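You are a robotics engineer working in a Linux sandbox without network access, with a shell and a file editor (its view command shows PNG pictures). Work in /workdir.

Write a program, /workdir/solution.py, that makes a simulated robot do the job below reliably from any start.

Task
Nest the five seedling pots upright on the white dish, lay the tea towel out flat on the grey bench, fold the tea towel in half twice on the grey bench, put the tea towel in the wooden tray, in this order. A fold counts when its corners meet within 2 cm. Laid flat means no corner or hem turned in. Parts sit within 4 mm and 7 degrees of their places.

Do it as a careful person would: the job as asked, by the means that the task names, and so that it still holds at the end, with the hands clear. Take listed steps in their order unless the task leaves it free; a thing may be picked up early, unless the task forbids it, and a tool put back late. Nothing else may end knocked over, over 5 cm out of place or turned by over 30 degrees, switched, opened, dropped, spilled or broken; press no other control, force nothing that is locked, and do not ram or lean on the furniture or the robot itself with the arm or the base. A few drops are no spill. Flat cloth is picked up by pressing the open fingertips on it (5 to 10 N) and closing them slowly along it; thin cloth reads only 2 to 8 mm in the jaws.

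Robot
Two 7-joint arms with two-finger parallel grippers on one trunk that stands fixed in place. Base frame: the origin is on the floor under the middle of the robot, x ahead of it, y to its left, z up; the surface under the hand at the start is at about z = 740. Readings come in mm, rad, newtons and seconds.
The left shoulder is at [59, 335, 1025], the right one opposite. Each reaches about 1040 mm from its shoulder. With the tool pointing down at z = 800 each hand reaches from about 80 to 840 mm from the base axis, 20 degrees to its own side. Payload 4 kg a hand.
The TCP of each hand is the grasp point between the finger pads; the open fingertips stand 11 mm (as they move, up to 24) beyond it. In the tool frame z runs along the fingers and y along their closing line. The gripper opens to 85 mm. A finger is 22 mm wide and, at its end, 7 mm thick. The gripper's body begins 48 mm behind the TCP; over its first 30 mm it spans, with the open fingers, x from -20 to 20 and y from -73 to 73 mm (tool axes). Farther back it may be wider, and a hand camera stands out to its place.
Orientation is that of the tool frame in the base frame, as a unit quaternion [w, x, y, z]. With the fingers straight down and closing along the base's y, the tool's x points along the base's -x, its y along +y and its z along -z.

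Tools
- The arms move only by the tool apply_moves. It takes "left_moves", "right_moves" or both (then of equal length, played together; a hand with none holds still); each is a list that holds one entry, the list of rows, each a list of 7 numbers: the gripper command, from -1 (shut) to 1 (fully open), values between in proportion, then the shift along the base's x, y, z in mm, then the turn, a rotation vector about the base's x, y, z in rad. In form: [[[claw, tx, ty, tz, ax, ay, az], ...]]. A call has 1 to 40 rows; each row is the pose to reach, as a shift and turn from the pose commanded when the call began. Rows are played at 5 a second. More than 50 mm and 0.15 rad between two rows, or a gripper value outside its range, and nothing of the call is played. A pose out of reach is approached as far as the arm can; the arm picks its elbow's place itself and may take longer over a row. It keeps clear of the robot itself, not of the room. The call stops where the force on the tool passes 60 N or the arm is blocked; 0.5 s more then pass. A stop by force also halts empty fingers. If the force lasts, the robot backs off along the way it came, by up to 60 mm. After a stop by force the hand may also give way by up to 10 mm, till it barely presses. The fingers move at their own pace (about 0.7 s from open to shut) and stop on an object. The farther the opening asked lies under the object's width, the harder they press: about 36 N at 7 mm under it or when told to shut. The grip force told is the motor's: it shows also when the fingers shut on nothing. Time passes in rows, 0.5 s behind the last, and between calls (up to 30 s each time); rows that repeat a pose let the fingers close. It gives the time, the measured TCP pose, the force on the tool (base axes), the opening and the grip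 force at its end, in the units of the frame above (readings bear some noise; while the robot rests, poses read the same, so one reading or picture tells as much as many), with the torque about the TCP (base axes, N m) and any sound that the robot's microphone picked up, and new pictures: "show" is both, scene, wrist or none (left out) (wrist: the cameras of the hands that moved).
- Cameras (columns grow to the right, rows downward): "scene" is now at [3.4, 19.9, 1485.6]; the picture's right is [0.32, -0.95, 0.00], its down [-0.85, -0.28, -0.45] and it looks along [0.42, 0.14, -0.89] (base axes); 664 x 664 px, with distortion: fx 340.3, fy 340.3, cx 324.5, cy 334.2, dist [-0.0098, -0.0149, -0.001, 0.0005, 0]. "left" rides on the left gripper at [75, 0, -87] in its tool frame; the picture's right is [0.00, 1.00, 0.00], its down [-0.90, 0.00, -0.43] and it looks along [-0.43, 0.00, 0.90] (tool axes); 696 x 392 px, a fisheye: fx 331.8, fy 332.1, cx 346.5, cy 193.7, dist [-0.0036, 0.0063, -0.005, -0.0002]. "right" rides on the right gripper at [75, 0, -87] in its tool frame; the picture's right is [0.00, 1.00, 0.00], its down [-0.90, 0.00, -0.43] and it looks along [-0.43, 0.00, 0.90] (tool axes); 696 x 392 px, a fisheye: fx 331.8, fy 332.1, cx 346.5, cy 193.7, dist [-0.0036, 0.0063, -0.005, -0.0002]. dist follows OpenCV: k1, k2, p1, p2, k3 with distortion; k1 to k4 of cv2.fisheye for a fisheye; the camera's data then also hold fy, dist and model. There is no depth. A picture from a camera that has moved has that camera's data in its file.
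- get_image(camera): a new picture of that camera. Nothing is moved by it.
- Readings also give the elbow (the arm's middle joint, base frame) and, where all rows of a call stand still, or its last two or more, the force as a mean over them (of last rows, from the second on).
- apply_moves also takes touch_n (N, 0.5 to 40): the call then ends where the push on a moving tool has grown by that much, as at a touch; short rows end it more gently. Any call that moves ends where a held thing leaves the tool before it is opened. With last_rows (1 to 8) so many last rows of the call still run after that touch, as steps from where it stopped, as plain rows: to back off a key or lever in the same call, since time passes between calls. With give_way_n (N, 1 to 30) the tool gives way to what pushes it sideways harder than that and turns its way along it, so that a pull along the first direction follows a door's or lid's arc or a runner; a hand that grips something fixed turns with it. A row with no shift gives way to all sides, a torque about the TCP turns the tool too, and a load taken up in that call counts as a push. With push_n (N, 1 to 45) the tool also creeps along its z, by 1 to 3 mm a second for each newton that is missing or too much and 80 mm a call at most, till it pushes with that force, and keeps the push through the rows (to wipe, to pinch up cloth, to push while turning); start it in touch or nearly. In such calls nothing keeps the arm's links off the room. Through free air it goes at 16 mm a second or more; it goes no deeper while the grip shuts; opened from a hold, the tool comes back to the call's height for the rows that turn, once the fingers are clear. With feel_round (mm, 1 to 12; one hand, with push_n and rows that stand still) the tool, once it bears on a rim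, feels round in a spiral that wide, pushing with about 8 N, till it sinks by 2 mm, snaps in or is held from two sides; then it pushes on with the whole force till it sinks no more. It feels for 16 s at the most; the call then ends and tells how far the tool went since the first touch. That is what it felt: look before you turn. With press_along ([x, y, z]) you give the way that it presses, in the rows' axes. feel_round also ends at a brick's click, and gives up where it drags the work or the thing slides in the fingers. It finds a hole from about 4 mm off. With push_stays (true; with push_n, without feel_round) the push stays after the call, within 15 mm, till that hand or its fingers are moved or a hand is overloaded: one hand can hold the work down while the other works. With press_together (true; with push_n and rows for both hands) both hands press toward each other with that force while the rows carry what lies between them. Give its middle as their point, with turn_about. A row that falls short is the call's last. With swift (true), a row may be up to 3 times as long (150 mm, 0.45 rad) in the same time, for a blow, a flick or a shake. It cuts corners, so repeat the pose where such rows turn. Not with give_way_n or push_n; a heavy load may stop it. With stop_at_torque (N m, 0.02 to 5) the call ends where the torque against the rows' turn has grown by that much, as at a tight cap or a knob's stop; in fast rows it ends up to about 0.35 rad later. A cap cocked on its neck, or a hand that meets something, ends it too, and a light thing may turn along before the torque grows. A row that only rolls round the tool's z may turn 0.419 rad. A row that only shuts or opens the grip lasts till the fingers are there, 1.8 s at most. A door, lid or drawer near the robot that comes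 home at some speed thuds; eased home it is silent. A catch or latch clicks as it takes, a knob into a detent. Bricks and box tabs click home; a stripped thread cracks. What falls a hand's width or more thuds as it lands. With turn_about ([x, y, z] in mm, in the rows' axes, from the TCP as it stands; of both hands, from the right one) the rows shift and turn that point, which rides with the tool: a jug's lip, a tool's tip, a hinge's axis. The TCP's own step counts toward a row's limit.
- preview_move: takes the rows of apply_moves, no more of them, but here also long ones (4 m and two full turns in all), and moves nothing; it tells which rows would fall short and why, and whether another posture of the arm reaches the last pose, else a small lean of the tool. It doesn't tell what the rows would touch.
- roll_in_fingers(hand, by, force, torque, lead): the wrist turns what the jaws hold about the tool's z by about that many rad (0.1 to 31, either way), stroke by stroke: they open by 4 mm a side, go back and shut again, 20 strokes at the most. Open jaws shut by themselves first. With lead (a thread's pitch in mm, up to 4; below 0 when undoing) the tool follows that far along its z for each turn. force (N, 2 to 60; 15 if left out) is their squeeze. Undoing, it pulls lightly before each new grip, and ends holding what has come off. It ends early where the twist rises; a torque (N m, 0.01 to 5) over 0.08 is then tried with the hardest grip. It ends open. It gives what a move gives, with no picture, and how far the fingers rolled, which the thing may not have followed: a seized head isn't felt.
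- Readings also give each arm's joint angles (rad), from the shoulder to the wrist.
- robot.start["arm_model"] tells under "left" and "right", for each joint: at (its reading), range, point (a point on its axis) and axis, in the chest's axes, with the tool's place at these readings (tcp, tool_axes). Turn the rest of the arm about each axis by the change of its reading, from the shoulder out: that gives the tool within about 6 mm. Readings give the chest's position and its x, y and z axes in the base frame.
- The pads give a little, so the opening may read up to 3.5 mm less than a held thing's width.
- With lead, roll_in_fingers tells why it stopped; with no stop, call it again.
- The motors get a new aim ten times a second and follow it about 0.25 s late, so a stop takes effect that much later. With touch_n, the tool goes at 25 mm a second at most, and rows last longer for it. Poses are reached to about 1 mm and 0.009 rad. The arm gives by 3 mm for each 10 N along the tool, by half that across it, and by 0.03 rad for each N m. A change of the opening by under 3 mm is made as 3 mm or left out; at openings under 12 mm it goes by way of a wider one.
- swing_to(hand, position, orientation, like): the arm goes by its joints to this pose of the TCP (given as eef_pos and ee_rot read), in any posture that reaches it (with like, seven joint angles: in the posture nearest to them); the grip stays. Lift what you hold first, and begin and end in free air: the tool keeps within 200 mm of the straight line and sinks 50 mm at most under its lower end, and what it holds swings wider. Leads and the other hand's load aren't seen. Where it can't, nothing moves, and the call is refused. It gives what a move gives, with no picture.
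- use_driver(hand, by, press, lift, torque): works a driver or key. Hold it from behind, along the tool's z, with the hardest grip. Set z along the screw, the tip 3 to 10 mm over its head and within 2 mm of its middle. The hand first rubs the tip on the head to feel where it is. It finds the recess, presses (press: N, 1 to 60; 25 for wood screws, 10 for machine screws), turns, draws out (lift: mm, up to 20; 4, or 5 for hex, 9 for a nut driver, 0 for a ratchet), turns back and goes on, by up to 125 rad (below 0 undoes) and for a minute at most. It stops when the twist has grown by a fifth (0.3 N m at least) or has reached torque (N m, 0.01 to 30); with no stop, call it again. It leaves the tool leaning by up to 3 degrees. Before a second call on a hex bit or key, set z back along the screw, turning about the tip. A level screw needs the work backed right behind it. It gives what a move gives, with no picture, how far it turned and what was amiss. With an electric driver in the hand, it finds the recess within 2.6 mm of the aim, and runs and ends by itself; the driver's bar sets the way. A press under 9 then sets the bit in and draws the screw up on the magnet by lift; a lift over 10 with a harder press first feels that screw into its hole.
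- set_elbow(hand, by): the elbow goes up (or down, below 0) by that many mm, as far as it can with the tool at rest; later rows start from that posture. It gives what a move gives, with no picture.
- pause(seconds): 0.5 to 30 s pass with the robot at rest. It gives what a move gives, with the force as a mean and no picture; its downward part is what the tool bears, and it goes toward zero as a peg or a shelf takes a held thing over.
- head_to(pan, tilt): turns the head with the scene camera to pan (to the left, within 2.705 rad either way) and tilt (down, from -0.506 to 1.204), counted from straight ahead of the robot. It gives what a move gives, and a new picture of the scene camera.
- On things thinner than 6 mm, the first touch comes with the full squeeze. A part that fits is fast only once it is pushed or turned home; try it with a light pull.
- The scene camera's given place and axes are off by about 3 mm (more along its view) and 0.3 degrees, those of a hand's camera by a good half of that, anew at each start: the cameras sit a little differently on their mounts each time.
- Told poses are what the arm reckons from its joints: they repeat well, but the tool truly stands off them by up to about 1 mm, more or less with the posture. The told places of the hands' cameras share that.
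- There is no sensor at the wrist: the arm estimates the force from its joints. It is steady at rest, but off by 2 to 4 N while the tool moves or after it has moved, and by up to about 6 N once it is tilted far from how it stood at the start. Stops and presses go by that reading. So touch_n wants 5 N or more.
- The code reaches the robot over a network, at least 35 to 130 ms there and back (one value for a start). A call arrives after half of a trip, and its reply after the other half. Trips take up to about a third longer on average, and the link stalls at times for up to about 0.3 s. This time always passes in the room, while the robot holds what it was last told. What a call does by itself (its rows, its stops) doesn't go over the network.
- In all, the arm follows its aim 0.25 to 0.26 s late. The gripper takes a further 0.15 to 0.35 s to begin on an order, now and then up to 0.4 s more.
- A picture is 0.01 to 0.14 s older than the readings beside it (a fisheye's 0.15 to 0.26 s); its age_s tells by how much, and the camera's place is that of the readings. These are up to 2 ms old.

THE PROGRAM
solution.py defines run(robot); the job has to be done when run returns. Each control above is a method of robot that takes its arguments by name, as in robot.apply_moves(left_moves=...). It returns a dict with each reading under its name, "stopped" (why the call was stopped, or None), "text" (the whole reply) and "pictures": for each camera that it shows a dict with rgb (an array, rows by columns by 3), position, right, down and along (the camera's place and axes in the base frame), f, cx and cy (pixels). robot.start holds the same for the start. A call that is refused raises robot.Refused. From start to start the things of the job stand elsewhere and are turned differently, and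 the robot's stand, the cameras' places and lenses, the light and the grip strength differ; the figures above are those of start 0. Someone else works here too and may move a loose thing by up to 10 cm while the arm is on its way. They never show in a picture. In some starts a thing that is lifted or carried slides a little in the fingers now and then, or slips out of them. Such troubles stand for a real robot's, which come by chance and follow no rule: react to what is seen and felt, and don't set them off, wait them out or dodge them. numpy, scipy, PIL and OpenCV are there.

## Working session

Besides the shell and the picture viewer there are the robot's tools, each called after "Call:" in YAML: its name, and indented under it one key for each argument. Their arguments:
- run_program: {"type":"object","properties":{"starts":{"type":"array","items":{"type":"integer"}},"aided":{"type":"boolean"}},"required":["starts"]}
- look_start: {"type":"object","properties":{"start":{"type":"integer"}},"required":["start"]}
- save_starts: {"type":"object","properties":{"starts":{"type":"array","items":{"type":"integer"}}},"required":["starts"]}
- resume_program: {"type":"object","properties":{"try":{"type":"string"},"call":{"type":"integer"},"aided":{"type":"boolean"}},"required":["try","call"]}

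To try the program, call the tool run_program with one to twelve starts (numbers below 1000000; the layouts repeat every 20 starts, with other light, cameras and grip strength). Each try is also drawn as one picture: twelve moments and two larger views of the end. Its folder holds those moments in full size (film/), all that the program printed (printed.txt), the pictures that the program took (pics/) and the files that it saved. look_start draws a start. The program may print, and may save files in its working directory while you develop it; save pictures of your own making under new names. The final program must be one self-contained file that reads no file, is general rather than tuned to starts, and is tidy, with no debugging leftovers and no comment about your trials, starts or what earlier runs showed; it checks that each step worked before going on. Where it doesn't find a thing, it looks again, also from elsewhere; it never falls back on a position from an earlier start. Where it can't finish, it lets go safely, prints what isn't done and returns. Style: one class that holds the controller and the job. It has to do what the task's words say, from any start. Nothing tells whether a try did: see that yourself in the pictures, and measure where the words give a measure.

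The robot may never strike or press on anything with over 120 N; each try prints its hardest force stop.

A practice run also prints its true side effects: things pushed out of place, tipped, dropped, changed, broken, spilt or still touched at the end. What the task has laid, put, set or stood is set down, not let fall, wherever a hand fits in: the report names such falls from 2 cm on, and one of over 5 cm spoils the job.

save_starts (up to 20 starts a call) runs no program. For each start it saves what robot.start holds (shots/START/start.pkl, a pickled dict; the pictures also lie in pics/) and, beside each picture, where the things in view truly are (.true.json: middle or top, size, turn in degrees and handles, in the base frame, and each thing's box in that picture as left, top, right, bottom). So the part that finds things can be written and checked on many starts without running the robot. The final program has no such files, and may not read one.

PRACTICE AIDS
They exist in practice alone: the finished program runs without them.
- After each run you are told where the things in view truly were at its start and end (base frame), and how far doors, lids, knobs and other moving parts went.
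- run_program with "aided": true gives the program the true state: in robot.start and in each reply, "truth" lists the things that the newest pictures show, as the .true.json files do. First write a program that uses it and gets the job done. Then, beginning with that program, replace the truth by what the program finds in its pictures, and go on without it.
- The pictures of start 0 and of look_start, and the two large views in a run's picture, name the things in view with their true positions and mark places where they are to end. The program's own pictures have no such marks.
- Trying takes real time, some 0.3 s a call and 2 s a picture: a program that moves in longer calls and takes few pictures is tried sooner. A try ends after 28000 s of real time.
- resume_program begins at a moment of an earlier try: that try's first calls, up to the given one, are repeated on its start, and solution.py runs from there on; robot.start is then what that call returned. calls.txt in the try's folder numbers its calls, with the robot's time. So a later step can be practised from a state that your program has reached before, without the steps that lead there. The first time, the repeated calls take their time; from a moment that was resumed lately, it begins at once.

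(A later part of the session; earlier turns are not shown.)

```bash
cd /workdir && sed -n 275,470p dev/main.py
```

```text
        goals, legs = {hand: self.state(hand) for hand in ways}, []
        for k in range(max(map(len, ways.values()))):
            points = {hand: way[min(k, len(way) - 1)] for hand, way in ways.items()}
            goals = {hand: np.where(np.isnan(points[hand]), goals[hand], points[hand]) for hand in ways}
            legs.append(goals)
        while legs:
            rows = [{hand: self.state(hand) for hand in ways}]
            while legs and len(rows) <= 34:
                here, there = rows[-1], legs[0]
                change = [abs(there[hand] - here[hand]) for hand in ways]
                count = int(np.ceil(max(max(np.hypot(c[0], c[1]) / step, (c[2] + c[3]) / 0.14, 1) for c in change)))
                fits = min(count, 35 - len(rows))
                rows += [{hand: here[hand] + (there[hand] - here[hand]) * (k + 1) / count for hand in ways}
                         for k in range(fits)]
                if fits == count:
                    legs.pop(0)
            if not self.play(rows + ([] if legs else rows[-1:] * hold), options):
                return False
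            if legs and self.miss(rows[-1]) > 40:
                raise Trouble("a pose is out of reach")
        if not options and self.miss(goals) > 25:
            raise Trouble("a pose is out of reach")
        return True

    def play(self, rows, options):
        moves = {}
        for hand in rows[0]:
            start, facing = tool_frame(rows[0][hand])
            lines = []
            for row in rows[1:]:
                tcp, turn = tool_frame(row[hand])
                claw = np.clip(row[hand][4].real / 42.5 - 1, -1, 1)
                lines.append([float(x) for x in (claw, *(tcp - start), *(turn * facing.inv()).as_rotvec())])
            moves[hand + "_moves"] = [lines]
        self.now = self.robot.apply_moves(**moves, **options)
        for hand, last in rows[-1].items():
            self.gap[hand] = last[4].real
            self.yaw[hand] = (self.yaw[hand] + last[2].real) / 2
        return not self.now["stopped"]

    def miss(self, goals):
        return max(np.hypot(*abs(self.state(hand) - goal)[:2]) for hand, goal in goals.items())

    def go(self, hand, *way, **options):
        return self.move({hand: way}, **options)

    def travel(self, ways, **options):
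        """A move that nothing should stop."""
        if not self.move(ways, **options):
            raise Trouble(self.now["stopped"])

    def look(self, camera):
        return with_layers(self.robot.get_image(camera=camera)["pictures"][camera])

    def lean_for(self, hand, at, z, toward, lean=0):
        """Adds to a lean the least in one direction with which a hand reaches a place."""
        for angle in sorted(np.arange(-10, 20) * 0.05, key=abs):
            total = lean + angle * toward
            wrist = at - WRIST * np.sin(abs(total)) * unit(total) - SHOULDER[hand]
            if 262 < np.hypot(abs(wrist), z + WRIST * np.cos(abs(total)) - SHOULDER_Z) < 700:
                return total
        raise Trouble("a place is out of reach")

    def over(self, hand, at, z, yaw, gap=np.nan, lean=0):
        """A pose whose closing line stays level, leaning as far as the reach needs."""
        return pose(at, z, yaw, self.lean_for(hand, at, z, heading(yaw), lean), gap)

    def reaching(self, hand, at, z, yaw, lean):
        """A pose that leans further, in line with the arm, where the reach needs it."""
        return pose(at, z, yaw, self.lean_for(hand, at, z, unit(at - SHOULDER[hand]), lean))

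    def rise(self, hand, z):
        return pose(z=max(z, self.height(hand)))

    def park(self, *hands):
        self.travel({hand: [self.rise(hand, 930), pose(340 + 100j + 500j * SIDE[hand], 1030, 1.2 * -SIDE[hand], 0, 85)]
                     for hand in hands})

    # The bench

    def survey(self):
        """Finds the bench's front edge, the tray, and how far back the bench is clear beside it."""
        self.now = self.robot.head_to(pan=0.25, tilt=1.0)
        pic = self.look("scene")
        cells = grid(100, 300, -100, 300, 2.0)
        top = (sample(pic, "light", level(BENCH)(cells)) > -0.5) & (sample(pic, "yellow", level(BENCH)(cells)) < 0.2)
        self.edge = np.median(cells.real[ndimage.binary_opening(top, np.ones((5, 1))).argmax(0), 0])
        cells = grid(self.edge + 5, 900, -450, 750, 2.0)
        points = level(BENCH + 28)(cells)
        red, yellow = sample(pic, "red", points), sample(pic, "yellow", points)
        wood = ndimage.binary_opening((red > 0.17) & (red < 0.5) & (yellow > 0.3) & (yellow < 1.0), np.ones((4, 4)))
        labels, _ = ndimage.label(wood)
        self.tray = None
        for k in np.argsort(-np.bincount(labels.ravel())[1:])[:3]:
            spots = cells[labels == k + 1]
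            centre, size, angle = cv2.minAreaRect(np.c_[spots.real, spots.imag].astype(np.float32))
            if 200 < min(size) < 275 and 280 < max(size) < 350:
                axis = heading(np.radians(angle)) * (1 if size[0] > size[1] else 1j)
                self.tray = complex(*centre), axis * np.sign(axis.real), max(size), min(size)
        return pic

    # The pots

    def stack_top(self, count):
        return BENCH + DISH_FLOOR + POT_HEIGHT + POT_PITCH * (count - 1)

    def rim(self, pic, layer, guess, z, radius, spread):
        """Fits a rim in a picture of the left hand, allowing for how its camera sits."""
        centre, z, share = fit_rim(pic, layer, guess, z, radius, spread)
        return centre - self.skew * heading(self.yaw["left"]), z, share

    def overview(self, around):
        self.travel({"left": [self.rise("left", 900), self.over("left", around - 20j, 1050, -np.pi / 2, 85)]}, hold=1)
        return self.look("left")

    def locate_dish(self, pic):
        """Finds the dish from two opposite sides, which also shows how far off the camera sits."""
        pots = find_pots(pic, BENCH + POT_HEIGHT)
        around = np.mean(pots) if pots else 450 + 450j
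        for shift in (80, 100 - 120j, 100 + 120j, -60):
            self.dish, score = find_dish(self.overview(around + shift), around, 300)
            if score > 0.7:
                break
        else:
            raise Trouble("the dish does not show")
        self.skew, seen = 0, []
        for yaw in (-np.pi / 2, np.pi / 2):
            self.travel({"left": [pose(self.dish - 50 * heading(yaw), 850, yaw, 0)]}, hold=2)
            pic = self.look("left")
            self.dish, _ = find_dish(pic, self.dish, 110)
            seen.append(self.rim(pic, "light", self.dish, BENCH + DISH_HEIGHT, DISH_RADIUS, 2.6)[0])
        if abs(seen[1] - seen[0]) < 12:
            self.dish, self.skew = np.mean(seen), (seen[1] - seen[0]) / 2j

    def locate_stack(self, pic):
        """Follows the dish if it has been moved, and counts the pots on it by the height of the top rim."""
        if self.nested:
            top = self.stack_top(self.nested)
            fits = [self.rim(pic, "red", pot, top, POT_RADIUS, 2.2) for pot in find_pots(pic, top) if abs(pot - self.dish) < 110]
            fits = [fit for fit in fits if fit[2] > 0.6 and fit[1] < self.height("left") - 10]
            if not fits:
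                raise Trouble("the stack does not show")
            centre, z, _ = min(fits, key=lambda fit: abs(fit[0] - self.dish) + 3 * abs(fit[1] - top))
            self.nested = int(np.clip(round((z - self.stack_top(0)) / POT_PITCH), 1, POTS))
        else:
            centre, score = find_dish(pic, self.dish, 110)
            if score < 0.6:
                raise Trouble("the dish does not show")
            centre = self.rim(pic, "light", centre, BENCH + DISH_HEIGHT, DISH_RADIUS, 2.6)[0]
        if abs(centre - self.dish) > 6:
            self.dish = centre

    def loose_pots(self, pic):
        pots = [pot for pot in find_pots(pic, BENCH + POT_HEIGHT) if abs(pot - self.dish) > 55]
        return sorted(pots, key=lambda pot: abs(pot - self.dish))

    def nest_pots(self, pic):
        self.locate_dish(pic)
        pots = []
        for attempt in range(4 * POTS):
            try:
                if self.nested == POTS:
                    self.travel({"left": [pose(self.dish - 55 * heading(self.yaw["left"]), self.stack_top(POTS) + 50)]}, hold=1)
                    self.locate_stack(self.look("left"))
                    if self.nested == POTS:
                        return
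                if not pots:
                    pots = self.loose_pots(self.overview(self.dish - 70 + 50j + (attempt > 0) * 110 * heading(attempt)))
                if pots:
                    self.set_pot(self.take_pot(pots.pop(0), pots))
            except Trouble as trouble:
                print("Trying a pot again:", trouble)
                pots = []
        raise Trouble("not all pots could be nested")

    def take_pot(self, pot, others):
        others = np.array([*others, self.dish])

        def room(yaw):
            fingers = pot + heading(yaw) * np.array([11 + 48j, -11 + 48j, 11 - 48j, -11 - 48j])
            return min(abs(fingers[:, None] - others).min(), POT_RADIUS + 22) - abs(yaw)

        yaw = max(np.linspace(-np.pi / 2, np.pi / 2, 13), key=room)
        rim = BENCH + POT_HEIGHT
        clear = max(rim, self.stack_top(self.nested)) + 25
        self.travel({"left": [self.rise("left", clear), self.over("left", pot, clear, yaw, 74), pose(z=rim + 35)]}, hold=1)
        pic = self.look("left")
        near = [seen for seen in find_pots(pic, rim) if abs(seen - pot) < 25]
        if not near:
            raise Trouble("the pot has moved")
        pot, z, share = self.rim(pic, "red", near[0], rim, POT_RADIUS, 1.8)
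        if share < 0.6 or abs(z - rim) > 12:
            raise Trouble("the pot does not stand upright")
        self.travel({"left": [self.over("left", pot, rim + 8, yaw)]})
        self.go("left", pose(pot, rim - 17), step=5, touch_n=8)
        if self.height("left") < rim - 12:
```

```bash
cd /workdir && cat dev/wrap.py dev/x1.py dev/x2.py dev/build.py dev/short.py dev/sheet.py dev/dry.py; nproc; free -g
```

```text
# ---------------------------------------------------------------- development harness
import inspect, json, pickle, time, traceback

LAYOUTS = @LAYOUTS@
T0 = time.time()
LOG = open("log.txt", "w")


def rnd(v):
    if isinstance(v, (tuple, list)):
        return "(" + ", ".join(rnd(x) for x in v) + ")"
    if isinstance(v, np.ndarray):
        return rnd(v.tolist()) if v.ndim else rnd(v.item())
    if isinstance(v, complex):
        return f"{v.real:.1f}{v.imag:+.1f}j" if abs(v) > 1.01 or v == 0 else f"<{np.degrees(np.angle(v)):.1f}"
    if isinstance(v, (float, np.floating)):
        return f"{v:.2f}" if abs(v) < 10 else f"{v:.1f}"
    return str(v)[:60]


def log(*a):
    print(*a, file=LOG, flush=True)


def traced(f):
    def g(*a, **k):
        out = f(*a, **k)
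        log("     ", f.__name__, "->", rnd(out))
        return out
    return g


for _n in @TRACED@:
    if _n in globals():
        globals()[_n] = traced(globals()[_n])


def where():
    skip = ("where", "play", "move", "go", "travel", "carry", "carry_pairs", "look", "g", "<dictcomp>", "<listcomp>", "<genexpr>", "overview")
    f = inspect.currentframe()
    while f.f_code.co_name in skip:
        f = f.f_back
    return f"{f.f_code.co_name}_{f.f_lineno}"


class Counter:
    def __init__(self, robot):
        self.robot, self.start, self.Refused, self.n = robot, robot.start, robot.Refused, 0

    def __getattr__(self, name):
        def call(**k):
            self.n += 1
            return getattr(self.robot, name)(**k)
        return call


def staged(name):
    def g(self, *a):
        state = {k: v for k, v in vars(self).items() if k not in ("robot", "now", "truth")}
        state["key"] = (*self.now["left_eef_pos"], *self.now["right_eef_pos"])
        log(f"== {name}{rnd(a) if name != 'nest_pots' else ''} after call {self.robot.n}")
        pickle.dump((name, a if name != "nest_pots" else (), state, self.robot.n), open(f"stage_{self.robot.n}_{name}.stage", "wb"))
        return getattr(Job, name)(self, *a)
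    return g


class Dev(Job):
    def __init__(self, robot):
        super().__init__(Counter(robot))
        self.layout = LAYOUTS.get(tuple(robot.start["left_eef_pos"][:2]), -1)
        self.shots, self.calls, self.truth = 0, 0, []

    def play(self, rows, options):
        ok = super().play(rows, options)
        s = self.now
        log(f"{s['time_s']:.0f}s/{time.time()-T0:.0f} {where()}", *[
            f"| {h[0]} {rnd(self.place(h))} z{self.height(h):.1f} F{s[h+'_contact_force']} gap {s[h+'_finger_gap']} gf {s[h+'_finger_force']:.0f}"
            + (f" MISS {self.miss({h: rows[-1][h]}):.0f}" if self.miss({h: rows[-1][h]}) > 8 and not options else "")
            for h in rows[0]], ("STOP " + s["stopped"][:90]) if s["stopped"] else "")
        return ok

    def look(self, camera):
        r = self.robot.get_image(camera=camera)
        pic = r["pictures"][camera]
        self.shots += 1
        self.truth = r.get("truth") or []
        name = f"s{self.shots:03d}_{where()}_{camera}"
        keep = {k: v for k, v in self.now.items() if k not in ("pictures", "text", "arm_model", "truth")}
        pickle.dump({"pic": pic, "truth": self.truth, "state": keep}, open(name + ".pkl", "wb"))
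        t = [t for t in self.truth if t["name"] == "tea towel"]
        if t:
            self.own = np.array(t[0]["own_corners"])
        log("   ", name, *([np.array(t[0]["own_corners"]).astype(int).tolist(), "open", t[0].get("lies_open")] if t and "pot" not in name else []))
        return with_layers(pic)

@EXTRA@

for _n in @STAGES@:
    if hasattr(Job, _n) and _n not in vars(Dev):
        setattr(Dev, _n, staged(_n))
RESUME = @RESUME@


def run(robot):
    job = Dev(robot)
    try:
        key = min(RESUME, key=lambda k: abs(np.array(k) - [*robot.start["left_eef_pos"], *robot.start["right_eef_pos"]]).sum()) if RESUME and robot.start["time_s"] > 0 else None
        if key:
            name, args, state, job.robot.n = pickle.loads(RESUME[key])
            vars(job).update(state)
            log("resumed at", name, job.robot.n, "time", robot.start["time_s"])
            job.resumed(name, args)
        else:
            job.work()
    except Exception:
        log(traceback.format_exc())
        print(traceback.format_exc()[-300:])
        job.look("scene")
    VAR = [(60, 9, 0, 60, 9, 0.12), (75, 9, 40, 65, 9, 0), (60, 6, 0, 60, 9, 0), (50, 9, 10, 70, 9, 0.1),
           (60, 14, 35, 55, 6, 0), (75, 6, 45, 75, 14, 0)]
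    GAP2, PUSH2, INSET, GAP3, PUSH3, TILT3 = (property(lambda s, k=k: s.VAR[s.layout % 6][k]) for k in range(6))

    def white_end(self, pic, end, axis):
        c = self.own[:, 0] + 1j * self.own[:, 1]
        k = abs(c - end).argmin()
        log("      corner", k, rnd((c[k] - end) / axis))
        return k in (1, 2)

    def fold_shift(self, centre, axis):
        c = (self.own[:, 0] + 1j * self.own[:, 1]).mean()
        shift = ((c - centre) / axis).real - LENGTH / 4 + 2
        log("      shift", shift)
        return float(np.clip(shift, -25, 25))

    def resumed(self, name, args):
        order = ["lay_diagonal", "pinch_peak", "spread", "slide_flat", "fold_once", "fold_again", "stow"]
        for step in order[order.index(name):]:
            out = getattr(self, step)(*args)
            args = () if out is None else out if isinstance(out, tuple) else (out,)
        self.park(*HANDS)
        self.look("scene")

    def slide_flat(self):
        self.look("right")
        c = self.own[:, 0]
        return bool(c[1] > c[0])
    VAR = [(60, 9, 0, 60, 9, 0.12), (75, 9, 40, 65, 9, 0), (60, 6, 0, 60, 9, 0), (50, 9, 10, 70, 9, 0.1),
           (60, 14, 35, 55, 6, 0), (75, 6, 45, 75, 14, 0)]
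    GAP2, PUSH2, INSET, GAP3, PUSH3, TILT3 = (property(lambda s, k=k: s.VAR[s.layout % 6][k]) for k in range(6))

    def white_end(self, pic, end, axis):
        c = self.own[:, 0] + 1j * self.own[:, 1]
        k = abs(c - end).argmin()
        log("      corner", k, rnd((c[k] - end) / axis))
        return k in (1, 2)

    def fold_shift(self, centre, axis):
        c = (self.own[:, 0] + 1j * self.own[:, 1]).mean()
        shift = ((c - centre) / axis).real - LENGTH / 4 + 2
        log("      shift", shift)
        return float(np.clip(shift, -25, 25))


    def side(self, x, half, z, lean, inward):
        y = self.lane()
        return [pose(x + y + 1j * SIDE[h] * half, z, INWARD[h], lean + inward * heading(INWARD[h])) for h in HANDS]

    def toward(self, half, z_end, open_to):
        y = self.lane()
        self.carry_pairs([self.pair(745 + y, half, 1290, 1.25)], step=22, hold=3)
        self.look("scene")
        end = [self.over(h, self.edge + 25 + y + 1j * SIDE[h] * half, z_end, INWARD[h]) for h in HANDS]
        self.carry_pairs([self.pair(x + y, half, z, lean) for x, z, lean in
                          [(730, 1225, 1.2), (620, 1165, 0.9), (450, 1030, 0.4), (310, 870, 0)]] + [end], step=22)
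        self.let(open_to, -15)

    def away(self, half, z_end, open_to):
        near, far = self.edge, self.edge + 20 + LENGTH
        self.carry_pairs([self.side(near + 150, half, 1270, 0.3, 0.6), self.side(near + 10, half, 1235, 0, 0.9)], step=22, hold=4)
        self.look("scene")
        self.carry_pairs([self.side(near + 5, half, 1200, 0, 0.9), self.side(near + 100, half, 1140, 0, 0.7), self.side(near + 270, half, 1000, 0, 0.3),
                          self.pair(far - 100 + self.lane(), half, 850), self.pair(far - 20 + self.lane(), half, z_end)], step=22)
        self.let(open_to, 10)

    def let(self, open_to, on):
        self.look("left")
        self.move({hand: [pose(gap=open_to)] for hand in HANDS})
        self.travel({hand: [pose(self.place(hand) + on, self.height(hand) + 25), pose(z=900)] for hand in HANDS}, step=20)
        self.travel({hand: [self.over(hand, 450 + self.lane() + 140j * SIDE[hand], 980, INWARD[hand], 85)] for hand in HANDS})
        log("RESULT")
        self.look("left")
        self.look("right")

    def pinch_hem(self, far):
        c = self.own[:, 0] + 1j * self.own[:, 1]
        hems = sorted([(c[0], c[3]), (c[1], c[2])], key=lambda h: (h[0] + h[1]).real)
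        r, l = sorted(hems[far], key=lambda p: p.imag)
        along = unit(l - r)
        inw = 1j * along * (1 if far else -1)
        log("hem", rnd(r), rnd(l), abs(l - r))
        lean = 0.28j if abs(l + 36 * inw - self.dish) < 150 else 0
        self.pinch({"left": (l + 36 * inw - 18 * along, np.angle(-along), lean), "right": (r + 36 * inw + 18 * along, np.angle(along), 0)}, 54)
        return self.hang()

    def spread(self):
        k = self.layout % 2 and self.layout != 8
        log("T1", "away" if k else "toward")
        if k:
            self.away(self.hang(), 760, 60)
        else:
            self.toward(self.hang(), 775, 60)
        plan = [(0, "toward", 775), (1, "toward", 755), (1, "away", 780)] if k else [(1, "away", 755), (0, "toward", 755), (1, "toward", 800)]
        for far, how, z in plan:
            how = "toward" if self.layout == 8 else how
            log("T", far, how, z)
            getattr(self, how)(self.pinch_hem(far), z, 60)
        raise Trouble("end of experiment")
import sys,pickle
# build.py extra.py [stage files...]
L={tuple(pickle.load(open(f'/workdir/shots/{s}/start.pkl','rb'))['left_eef_pos'][:2]):s for s in range(20)}
extra=open('/workdir/dev/'+sys.argv[1]).read() if len(sys.argv)>1 else ''
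R={}
for f in sys.argv[2:]:
    b=open(f,'rb').read(); R[pickle.loads(b)[2]['key']]=b
w=open('/workdir/dev/wrap.py').read().replace('@LAYOUTS@',repr(L)).replace('@EXTRA@',extra).replace('@RESUME@',repr(R))
w=w.replace('@TRACED@',repr(['fit_rim','find_dish','find_pots','find_stripes','lowest_tip','hem_step','stripe_faults']))
w=w.replace('@STAGES@',repr(['nest_pots','grab_heap','take_lowest','lay_diagonal','pinch_peak','spread','slide_flat','fold_once','fold_again','stow','let_go']))
src=open('/workdir/dev/main.py').read()+w
compile(src,'s','exec'); open('/workdir/solution.py','w').write(src)
import sys,re
on=False
for l in open(sys.argv[1]):
    if re.search(sys.argv[2],l): on=True
    if len(sys.argv)>3 and re.search(sys.argv[3],l): break
    if on and not re.search(r'find_tip_\d+ \||lowest_tip -> None|s\d+_find_tip|^  File|^    [a-z~^]+[ .~(]',l): print(re.sub(r' F\[[^\]]*\]','',l.rstrip())[:190] if 'bear' not in l else l.rstrip()[:190])
import sys, glob, cv2, numpy as np, os
# sheet.py out cols scale files...
out, cols, scale = sys.argv[1], int(sys.argv[2]), float(sys.argv[3])
ims = []
for f in sys.argv[4:]:
    if f.endswith('.pkl'):
        import pickle
        im = pickle.load(open(f, 'rb'))['pic']['rgb'][:, :, ::-1].copy()
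    else:
        im = cv2.imread(f)
    im = cv2.resize(im, None, fx=scale, fy=scale, interpolation=cv2.INTER_AREA if scale < 1 else cv2.INTER_CUBIC)
    cv2.putText(im, os.path.basename(f)[:-4], (4, 14), 0, 0.5, (0, 0, 255), 1)
    ims.append(im)
rows = []
for i in range(0, len(ims), cols):
    r = ims[i:i + cols]
    h = max(a.shape[0] for a in r)
    rows.append(np.hstack([np.pad(a, ((0, h - a.shape[0]), (0, 0), (0, 0))) for a in r]))
w = max(r.shape[1] for r in rows)
cv2.imwrite(out, np.vstack([np.pad(r, ((0, 0), (0, w - r.shape[1]), (0, 0))) for r in rows]))
"""Kinematic dry run with stubbed vision: catches Python errors, reach problems and arm clashes."""
import sys,json,pickle,inspect; sys.path.insert(0,'dev')
import numpy as np, main, geo
from main import *
def seg(a,b,c,d):
    t=np.linspace(0,1,12)[:,None]; return np.linalg.norm((a+t*(b-a))[:,None]-(c+t*(d-c))[None],axis=2).min()
class Fake:
    class Refused(Exception): pass
    def __init__(s,S):
        s.start=S; s.q={h:np.array(S[h+'_joint angles']) for h in HANDS}; s.gap={h:85 for h in HANDS}; s.t=0; s.said={}
        s.cmd={h:geo.fk(h,s.q[h])[:2] for h in HANDS}; s.start=dict(S,**s.read())
    def read(s):
        o={'stopped':None,'time_s':s.t}
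        for h in HANDS:
            P,R=s.cmd[h]; x,y,z,w=Rotation.from_matrix(R).as_quat()
            o.update({h+'_eef_pos':P,h+'_ee_rot':[w,x,y,z],h+'_finger_gap':max(3,s.gap[h]),h+'_contact_force':[0,0,9]})
        return o
    def say(s,kind,v):
        f=[x for x in inspect.stack() if x.function not in ('say','apply_moves','play','move','go','travel','carry','carry_pairs')][0]
        k=(f.function,f.lineno,kind); s.said[k]=max(s.said.get(k,-1e9),round(v,2))
    def apply_moves(s,left_moves=None,right_moves=None,**k):
        mv={h:m[0] for h,m in zip(HANDS,(left_moves,right_moves)) if m}
        base=dict(s.cmd); n=len(list(mv.values())[0]); assert n<=40
        for h,m in mv.items():
            m=np.array([[0]*7]+m); assert np.linalg.norm(np.diff(m[:,1:4],axis=0),axis=1).max()<=50
            r=Rotation.from_rotvec(m[:,4:]); assert (r[1:]*r[:-1].inv()).magnitude().max()<=0.15
        for i in range(n):
            for h,m in mv.items():
                p=base[h][0]+m[i][1:4]; r=Rotation.from_rotvec(m[i][4:])*Rotation.from_matrix(base[h][1])
                q=s.q[h].copy(); q[2]*=0.9
                s.q[h],e,er=geo.ik(h,p,r,q,40); s.cmd[h]=p,r.as_matrix(); s.gap[h]=(m[i][0]+1)*42.5
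                if e>2 or er>0.02: s.say(h+' short',e+100*er)
            C={}
            for h in HANDS:
                P,R,pts,_=geo.fk(h,s.q[h])
                C[h]=[(pts[1],pts[3],50),(pts[3],pts[5],47),(pts[5],P-R[:,2]*100,47),(P-R[:,2]*100,P+R[:,2]*15,22),(P-R[:,2]*110+R[:,0]*30,P-R[:,2]*100+R[:,0]*80,28),(P-R[:,2]*150,P-R[:,2]*150-R[:,0]*55,28)]
            d=min(seg(a,b,c,e)-r1-r2 for a,b,r1 in C['left'] for c,e,r2 in C['right'])
            if d<40: s.say('clash',-d)
            for h in HANDS:
                d=min(seg(a,b,np.array([3,10,740.]),np.array([3,20,1520.]))-r-50 for a,b,r in C[h])
                if d<40: s.say('trunk',-d)
                if s.stack is not None:
                    d=min(seg(a,b,s.stack-[0,0,100],s.stack)-r-29 for a,b,r in C[h])
                    if d<30: s.say('stack',-d)
        s.t+=n*.2+.5
        return s.read()
    stack=None
    def head_to(s,**k): return s.read()
    def get_image(s,camera): return s.start
DX,DY=0,0
def go(n):
    S=pickle.load(open(f'shots/{n}/start.pkl','rb'))
    T=json.load(open(f'shots/{n}/pics/000_left.true.json'))['things']+json.load(open(f'shots/{n}/pics/000_scene.true.json'))['things']
    pots=list({complex(*t['centre'][:2]) for t in T if t['name']=='seedling pot'}); dish=[complex(*t['centre'][:2]) for t in T if t['name']=='white dish'][0]
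    main.find_pots=lambda pic,z:list(pots); main.find_dish=lambda *a:(dish,1); main.fit_rim=lambda pic,l,g,z,*a:(g,z,1)
    def fs(pic,plane,count,width,window,guess,reach,angles):
        ax=heading(np.mean(angles)); return guess-ax*complex(window[0]+window[1],window[2]+window[3])/2,ax,1
    main.find_stripes=fs; main.hanging_outline=lambda *a:np.array([900.]); main.lowest_tip=lambda *a:np.array([480+DX,DY,950.])
    R=Fake(S)
    class D(Job):
        GAP2=GAP3=60; PUSH2=PUSH3=9; INSET=20; TILT3=0
        def white_end(s,*a): return False
        def fold_shift(s,*a): return 0
        def has_pot(s): return True
        def locate_stack(s,pic): pass
        def flatten(s): R.stack=np.array([dish.real,dish.imag,850]); return Job.flatten(s)
    D(R).work()
    print(n,'time',round(R.t)); 
    for k,v in R.said.items(): print('   ',k,v)
for n in sys.argv[1:]: go(int(n))
2
               total        used        free      shared  buff/cache   available
Mem:               3           0           2           0           0           3
Swap:              0           0           0
```

```bash
cd /workdir && sed -n 470,510p dev/main.py; python dev/short.py runs/013_start6/log.txt '== spread' | cut -c1-200
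```

```text
        if self.height("left") < rim - 12:
            self.go("left", pose(gap=52))
        if not self.has_pot():
            self.go("left", pose(gap=74))
            raise Trouble("the pot was missed")
        return yaw

    def has_pot(self):
        return 54.5 < self.opening("left") < 62

    def set_pot(self, yaw):
        carry = max(self.stack_top(self.nested), BENCH + POT_HEIGHT) + POT_HEIGHT - 3
        self.travel({"left": [pose(z=carry), pose(self.dish - 55 * heading(yaw), carry, yaw, 0)]}, hold=1)
        self.locate_stack(self.look("left"))
        if not self.has_pot():
            raise Trouble("the pot slipped out")
        seat = self.stack_top(self.nested + 1) - 17
        self.travel({"left": [pose(self.dish, carry, yaw, 0)]})
        self.go("left", pose(self.dish, seat - 4, yaw, 0), step=5, touch_n=5)
        self.go("left", pose(gap=72))
        self.travel({"left": [pose(z=seat + 45)]})
        self.nested += 1

    # Holding cloth

    def press(self, spots, gap, push=9.0, layers=1):
        """Presses the fingertips on the cloth; spots holds a place, a yaw and a lean for each hand."""
        touch = np.interp(gap, [0, 30, 45, 60, 85], [1.5, 1, -0.5, -3.7, -12]) + BENCH + 2.5 * layers
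        self.travel({hand: [self.over(hand, at, touch + z, yaw, gap, lean) for z in (45, 5)]
                     for hand, (at, yaw, lean) in spots.items()})
        self.bear_down(spots, push)

    def bear_down(self, hands, push):
        for _ in range(4):
            self.move({hand: [pose()] for hand in hands}, hold=2, push_n=push)
            if all(self.now[hand + "_contact_force"][2] > push - 3 for hand in hands):
                return

    def pinch(self, spots, gap, push=9.0, **options):
        self.press(spots, gap, push, **options)
        self.move({hand: [pose(gap=0)] for hand in spots}, push_n=push)
```

```bash
cd /workdir && ls runs/013_start6 | head -100; grep -n '==' runs/013_start6/log.txt; python dev/short.py runs/013_start6/log.txt '== pinch_peak' | cut -c1-200
```

```text
calls.txt
film
film.png
log.txt
pics
printed.txt
s001_survey_358_scene.pkl
s002_locate_dish_395_left.pkl
s003_locate_dish_403_left.pkl
s004_locate_dish_403_left.pkl
s005_nest_pots_442_left.pkl
s006_take_pot_461_left.pkl
s007_set_pot_483_left.pkl
s008_take_pot_461_left.pkl
s009_nest_pots_442_left.pkl
s010_take_pot_461_left.pkl
s011_set_pot_483_left.pkl
s012_take_pot_461_left.pkl
s013_set_pot_483_left.pkl
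s014_take_pot_461_left.pkl
s015_set_pot_483_left.pkl
s016_take_pot_461_left.pkl
s017_set_pot_483_left.pkl
s018_nest_pots_438_left.pkl
s019_grab_heap_531_scene.pkl
s020_find_tip_544_right.pkl
s021_find_tip_549_right.pkl
s022_find_tip_549_right.pkl
s023_find_tip_549_right.pkl
s024_find_tip_549_right.pkl
s025_find_tip_549_right.pkl
s026_find_tip_549_right.pkl
s027_find_tip_549_right.pkl
s028_find_tip_549_right.pkl
s029_find_tip_549_right.pkl
s030_find_tip_549_right.pkl
s031_find_tip_549_right.pkl
s032_take_lowest_569_right.pkl
s033_take_lowest_571_right.pkl
s034_find_tip_544_left.pkl
s035_find_tip_549_left.pkl
s036_find_tip_549_left.pkl
s037_find_tip_549_left.pkl
s038_find_tip_549_left.pkl
s039_find_tip_549_left.pkl
s040_find_tip_549_left.pkl
s041_find_tip_544_left.pkl
s042_find_tip_549_left.pkl
s043_find_tip_549_left.pkl
s044_find_tip_549_left.pkl
s045_find_tip_549_left.pkl
s046_find_tip_549_left.pkl
s047_find_tip_549_left.pkl
s048_find_tip_544_left.pkl
s049_find_tip_549_left.pkl
s050_find_tip_549_left.pkl
s051_find_tip_549_left.pkl
s052_find_tip_549_left.pkl
s053_take_lowest_569_left.pkl
s054_take_lowest_571_left.pkl
s055_lay_diagonal_600_scene.pkl
s056_pinch_peak_613_left.pkl
s057_pinch_peak_620_left.pkl
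s058_toward_899_scene.pkl
s059_let_914_left.pkl
s060_let_919_left.pkl
s061_let_920_right.pkl
s062_away_908_scene.pkl
s063_let_914_left.pkl
s064_let_919_left.pkl
s065_let_920_right.pkl
s066_toward_899_scene.pkl
s067_let_914_left.pkl
s068_let_919_left.pkl
s069_let_920_right.pkl
s070_toward_899_scene.pkl
s071_let_914_left.pkl
s072_let_919_left.pkl
s073_let_920_right.pkl
s074_run_968_scene.pkl
solution.py
stage_112_take_lowest.stage
stage_159_lay_diagonal.stage
stage_165_pinch_peak.stage
stage_3_nest_pots.stage
stage_73_grab_heap.stage
stage_78_take_lowest.stage
3:== nest_pots after call 3
109:== grab_heap(left) after call 73
115:== take_lowest(left) after call 78
159:== take_lowest(right) after call 112
217:== lay_diagonal(575.5) after call 159
224:== pinch_peak() after call 165
== pinch_peak() after call 165
237s/578 pinch_peak_612 | l 474.9+74.9j z949.5 gap 82.9 gf 0
    s056_pinch_peak_613_left [[260, -80, 818], [461, 292, 745], [271, 512, 745], [415, 124, 741]] open 0.46
      find_stripes -> (433.6+126.3j, <124.7, 0.90)
      corner 3 8.7+16.7j
239s/587 press_498 | l 403.1+141.4j z745.4 gap 54.1 gf 0
240s/591 bear_down_504 | l 404.2+141.3j z737.6 F[-0.4, -0.2, 9.4] gap 54.7 gf 2
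246s/615 pinch_510 | l 404.7+140.4j z742.1 gap 3.2 gf 7
    s057_pinch_peak_620_left [[260, -80, 818], [461, 292, 745], [270, 510, 745], [406, 140, 740]] open 0.44
T1 toward
247s/620 hang_632 | l 403.1+142.1j z827.9 gap 2.9 gf 7 | r 259.3-68.1j z890.6 gap 1.6 gf 36
251s/632 hang_633 | l 540.3+339.7j z1290.9 gap 2.9 gf 6 | r 540.4+89.9j z1289.9 gap 1.6 gf 36
253s/639 hang_635 | l 540.7+371.5j z1289.8 gap 2.9 gf 7 | r 539.9+58.1j z1289.6 gap 1.6 gf 36 STOP stopped in row 9 (left hand): the force on the tool changed by as much as was asked; the c
256s/650 toward_898 | l 744.2+367.6j z1289.9 gap 2.9 gf 7 | r 745.0+63.1j z1289.9 gap 1.6 gf 36
    s058_toward_899_scene [[727, 51, 1295], [720, 93, 840], [721, 425, 848], [761, 382, 1289]] open 0.09
264s/679 toward_901 | l 252.0+366.2j z815.0 gap 2.9 gf 6 | r 252.6+64.3j z815.9 gap 1.6 gf 36
265s/683 toward_901 | l 209.8+367.5j z775.5 gap 2.9 gf 7 | r 209.6+62.6j z774.6 gap 1.6 gf 35
    s059_let_914_left [[209, 51, 793], [632, 62, 745], [641, 407, 741], [221, 373, 757]] open 0.86
267s/690 let_915 | l 209.9+367.6j z775.6 gap 60.5 gf 0 | r 209.5+62.8j z774.9 gap 60.2 gf 0
269s/693 let_916 | l 194.7+367.6j z900.1 gap 60.5 gf 0 | r 194.3+62.6j z900.1 gap 60.2 gf 0
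272s/695 let_917 | l 449.1+356.0j z980.0 gap 84.8 gf 0 | r 449.5+75.7j z979.4 gap 85.1 gf 0
RESULT
    s060_let_919_left [[192, 59, 773], [632, 62, 745], [641, 407, 741], [214, 384, 743]] open 0.91
    s061_let_920_right [[192, 59, 773], [632, 62, 745], [641, 407, 741], [214, 384, 743]] open 0.91
T 1 away 755
hem 632.0+62.0j 641.0+407.0j 345.11737133908514
274s/703 press_498 | l 605.1+389.0j z745.9 gap 54.1 gf 0 | r 596.9+80.6j z745.3 gap 54.1 gf 0
276s/707 bear_down_504 | l 606.7+391.3j z739.9 F[0.7, -2.6, 7.2] gap 54.4 gf 1 | r 597.0+81.0j z737.9 F[-0.8, -0.7, 5.0] gap 54.1 gf 1
277s/710 bear_down_504 | l 606.1+391.3j z739.7 F[0.7, -1.9, 7.8] gap 54.7 gf 2 | r 597.5+81.3j z737.8 F[-1.1, -1.6, 9.1] gap 54.4 gf 2
282s/725 pinch_510 | l 607.6+391.9j z744.5 gap 3.2 gf 9 | r 598.8+82.3j z741.6 gap 2.9 gf 10
284s/731 hang_632 | l 605.2+391.6j z827.6 gap 2.9 gf 7 | r 596.6+80.6j z824.5 gap 2.9 gf 10
288s/744 hang_633 | l 540.0+339.8j z1290.1 gap 2.9 gf 7 | r 540.2+90.7j z1290.8 gap 2.9 gf 10
291s/754 hang_635 | l 540.2+373.2j z1289.3 gap 2.9 gf 8 | r 538.7+56.8j z1289.1 gap 2.9 gf 10 STOP stopped in row 10 (right hand): the force on the tool changed by as much as was asked; the
296s/772 away_907 | l 194.2+368.6j z1235.2 gap 2.9 gf 7 | r 195.5+61.8j z1235.6 gap 2.9 gf 10
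    s062_away_908_scene [[205, 21, 801], [211, 56, 1215], [212, 379, 1218], [198, 353, 795]] open 0.06
304s/801 away_909 | l 662.7+368.9j z772.3 gap 2.9 gf 8 | r 662.5+62.1j z770.9 gap 2.9 gf 10
305s/805 away_909 | l 675.6+368.1j z754.7 gap 2.9 gf 7 | r 676.1+61.3j z754.4 gap 2.9 gf 10
    s063_let_914_left [[232, 36, 747], [689, 46, 741], [689, 384, 742], [237, 372, 752]] open 0.93
307s/812 let_915 | l 675.3+368.8j z754.8 gap 60.2 gf 0 | r 675.4+62.1j z754.9 gap 60.5 gf 0
309s/815 let_916 | l 685.9+368.6j z899.8 gap 60.2 gf 0 | r 685.4+61.1j z899.8 gap 60.5 gf 0
312s/817 let_917 | l 450.7+355.2j z980.0 gap 85.1 gf 0 | r 450.6+75.8j z979.9 gap 85.1 gf 0
RESULT
    s064_let_919_left [[232, 36, 747], [698, 51, 741], [678, 391, 741], [237, 372, 752]] open 0.93
    s065_let_920_right [[232, 36, 747], [698, 51, 741], [678, 391, 741], [237, 372, 752]] open 0.93
T 0 toward 755
hem 232.0+36.0j 237.0+372.0j 336.0372003216311
314s/822 press_498 | l 272.0+352.9j z744.8 gap 54.4 gf 0 | r 268.6+53.6j z745.2 gap 53.8 gf 0
315s/824 bear_down_504 | l 273.7+352.1j z741.3 F[0.4, 0.6, 9.9] gap 55.0 gf 3 | r 268.2+53.4j z738.0 F[-1.5, -0.1, 4.4] gap 54.1 gf 0
316s/826 bear_down_504 | l 273.6+352.1j z741.3 F[0.4, 0.4, 9.7] gap 55.0 gf 2 | r 268.3+53.6j z737.8 F[-1.9, -1.4, 8.3] gap 54.1 gf 1
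322s/842 pinch_510 | l 274.1+352.5j z747.7 gap 6.1 gf 22 | r 268.8+55.4j z741.7 gap 3.5 gf 4
324s/848 hang_632 | l 272.6+353.1j z834.8 gap 2.6 gf 8 | r 268.1+54.0j z827.2 gap 2.6 gf 37
329s/865 hang_633 | l 539.8+340.4j z1289.5 gap 2.6 gf 9 | r 539.3+89.7j z1290.2 gap 2.6 gf 37
331s/871 hang_635 | l 539.7+369.7j z1289.1 gap 2.6 gf 8 | r 540.0+61.8j z1289.6 gap 2.6 gf 37 STOP stopped in row 8 (left hand): the force on the tool changed by as much as was asked; the c
334s/880 toward_898 | l 744.7+364.2j z1290.4 gap 2.6 gf 8 | r 745.4+65.6j z1290.2 gap 2.6 gf 36
    s066_toward_899_scene [[752, 47, 1273], [754, 56, 862], [740, 399, 862], [743, 362, 1253]] open 0.08
342s/913 toward_901 | l 252.0+364.3j z805.0 gap 2.6 gf 9 | r 252.2+65.3j z804.0 gap 2.6 gf 37
343s/916 toward_901 | l 209.4+364.3j z755.4 gap 2.6 gf 9 | r 208.8+67.2j z755.7 gap 2.6 gf 37
    s067_let_914_left [[199, 49, 741], [653, 67, 742], [638, 414, 741], [177, 372, 752]] open 0.94
346s/925 let_915 | l 208.9+364.1j z756.5 gap 60.5 gf 0 | r 209.0+66.7j z755.6 gap 59.5 gf 0
348s/930 let_916 | l 193.8+364.6j z897.8 gap 60.5 gf 0 | r 193.8+67.1j z899.9 gap 59.5 gf 0
350s/937 let_917 | l 450.5+354.8j z980.4 gap 85.1 gf 0 | r 450.6+75.1j z979.9 gap 85.1 gf 0
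RESULT
    s068_let_919_left [[197, 49, 742], [653, 68, 742], [637, 415, 741], [161, 376, 746]] open 0.95
    s069_let_920_right [[197, 49, 742], [653, 68, 742], [637, 415, 741], [161, 376, 746]] open 0.95
T 1 toward 800
hem 653.0+68.0j 637.0+415.0j 347.3686802231888
353s/946 press_498 | l 601.7+394.7j z744.7 gap 54.4 gf 0 | r 616.4+84.3j z746.5 gap 54.4 gf 0
354s/949 bear_down_504 | l 601.7+396.6j z739.6 F[1.2, -2.3, 6.7] gap 54.7 gf 2 | r 616.7+84.3j z737.8 F[-1.8, -0.5, 3.7] gap 54.7 gf 0
356s/951 bear_down_504 | l 601.7+396.6j z739.5 F[1.0, -2.6, 8.5] gap 55.0 gf 2 | r 617.2+84.8j z737.6 F[-2.0, -1.7, 8.8] gap 54.7 gf 2
358s/959 pinch_510 | l 603.6+396.3j z743.6 gap 2.6 gf 36 | r 617.8+86.9j z741.9 gap 2.6 gf 35
360s/962 hang_632 | l 601.0+396.8j z827.1 gap 2.6 gf 36 | r 616.0+85.2j z824.4 gap 2.6 gf 35
365s/978 hang_633 | l 540.6+340.8j z1289.8 gap 2.6 gf 37 | r 539.9+89.6j z1288.0 gap 2.6 gf 35
367s/984 hang_635 | l 539.9+371.0j z1290.7 gap 2.6 gf 37 | r 539.6+58.2j z1289.0 gap 2.6 gf 36 STOP stopped in row 9 (right hand): the force on the tool changed by as much as was asked; the
370s/993 toward_898 | l 745.2+367.6j z1289.5 gap 2.6 gf 37 | r 745.8+63.0j z1290.0 gap 2.6 gf 35
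    s070_toward_899_scene [[743, 38, 845], [762, 47, 1293], [750, 387, 1289], [709, 372, 854]] open 0.08
378s/1026 toward_901 | l 242.6+366.1j z823.3 gap 2.6 gf 37 | r 242.4+64.5j z824.3 gap 2.6 gf 36
379s/1029 toward_901 | l 209.1+366.5j z799.7 gap 2.6 gf 37 | r 209.1+64.0j z799.4 gap 2.6 gf 35
    s071_let_914_left [[632, 51, 741], [220, 48, 785], [210, 380, 783], [600, 375, 741]] open 0.83
380s/1037 let_915 | l 209.1+366.8j z799.6 gap 59.5 gf 0 | r 209.0+63.2j z799.3 gap 59.5 gf 0
382s/1039 let_916 | l 194.2+366.1j z899.7 gap 59.5 gf 0 | r 194.3+63.4j z900.5 gap 59.5 gf 0
385s/1041 let_917 | l 448.5+356.2j z980.8 gap 85.1 gf 0 | r 449.4+75.6j z979.7 gap 84.8 gf 0
RESULT
    s072_let_919_left [[633, 51, 741], [223, 45, 746], [227, 380, 743], [600, 375, 741]] open 0.9
    s073_let_920_right [[633, 51, 741], [223, 45, 746], [227, 380, 743], [600, 375, 741]] open 0.9
Traceback (most recent call last):
<run_path>.Trouble: end of experiment

    s074_run_968_scene [[633, 51, 741], [223, 45, 746], [227, 380, 743], [600, 375, 741]] open 0.9
```

```bash
cd /workdir && r=runs/013_start6; python dev/sheet.py viz/a.png 2 1.0 $r/s060*.pkl $r/s061*.pkl $r/s064*.pkl $r/s065*.pkl $r/s068*.pkl $r/s069*.pkl $r/s072*.pkl $r/s073*.pkl; python dev/sheet.py viz/b.png 2 1.0 $r/s059*.pkl $r/s063*.pkl $r/s067*.pkl $r/s071*.pkl
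```

```text
(no output)
```

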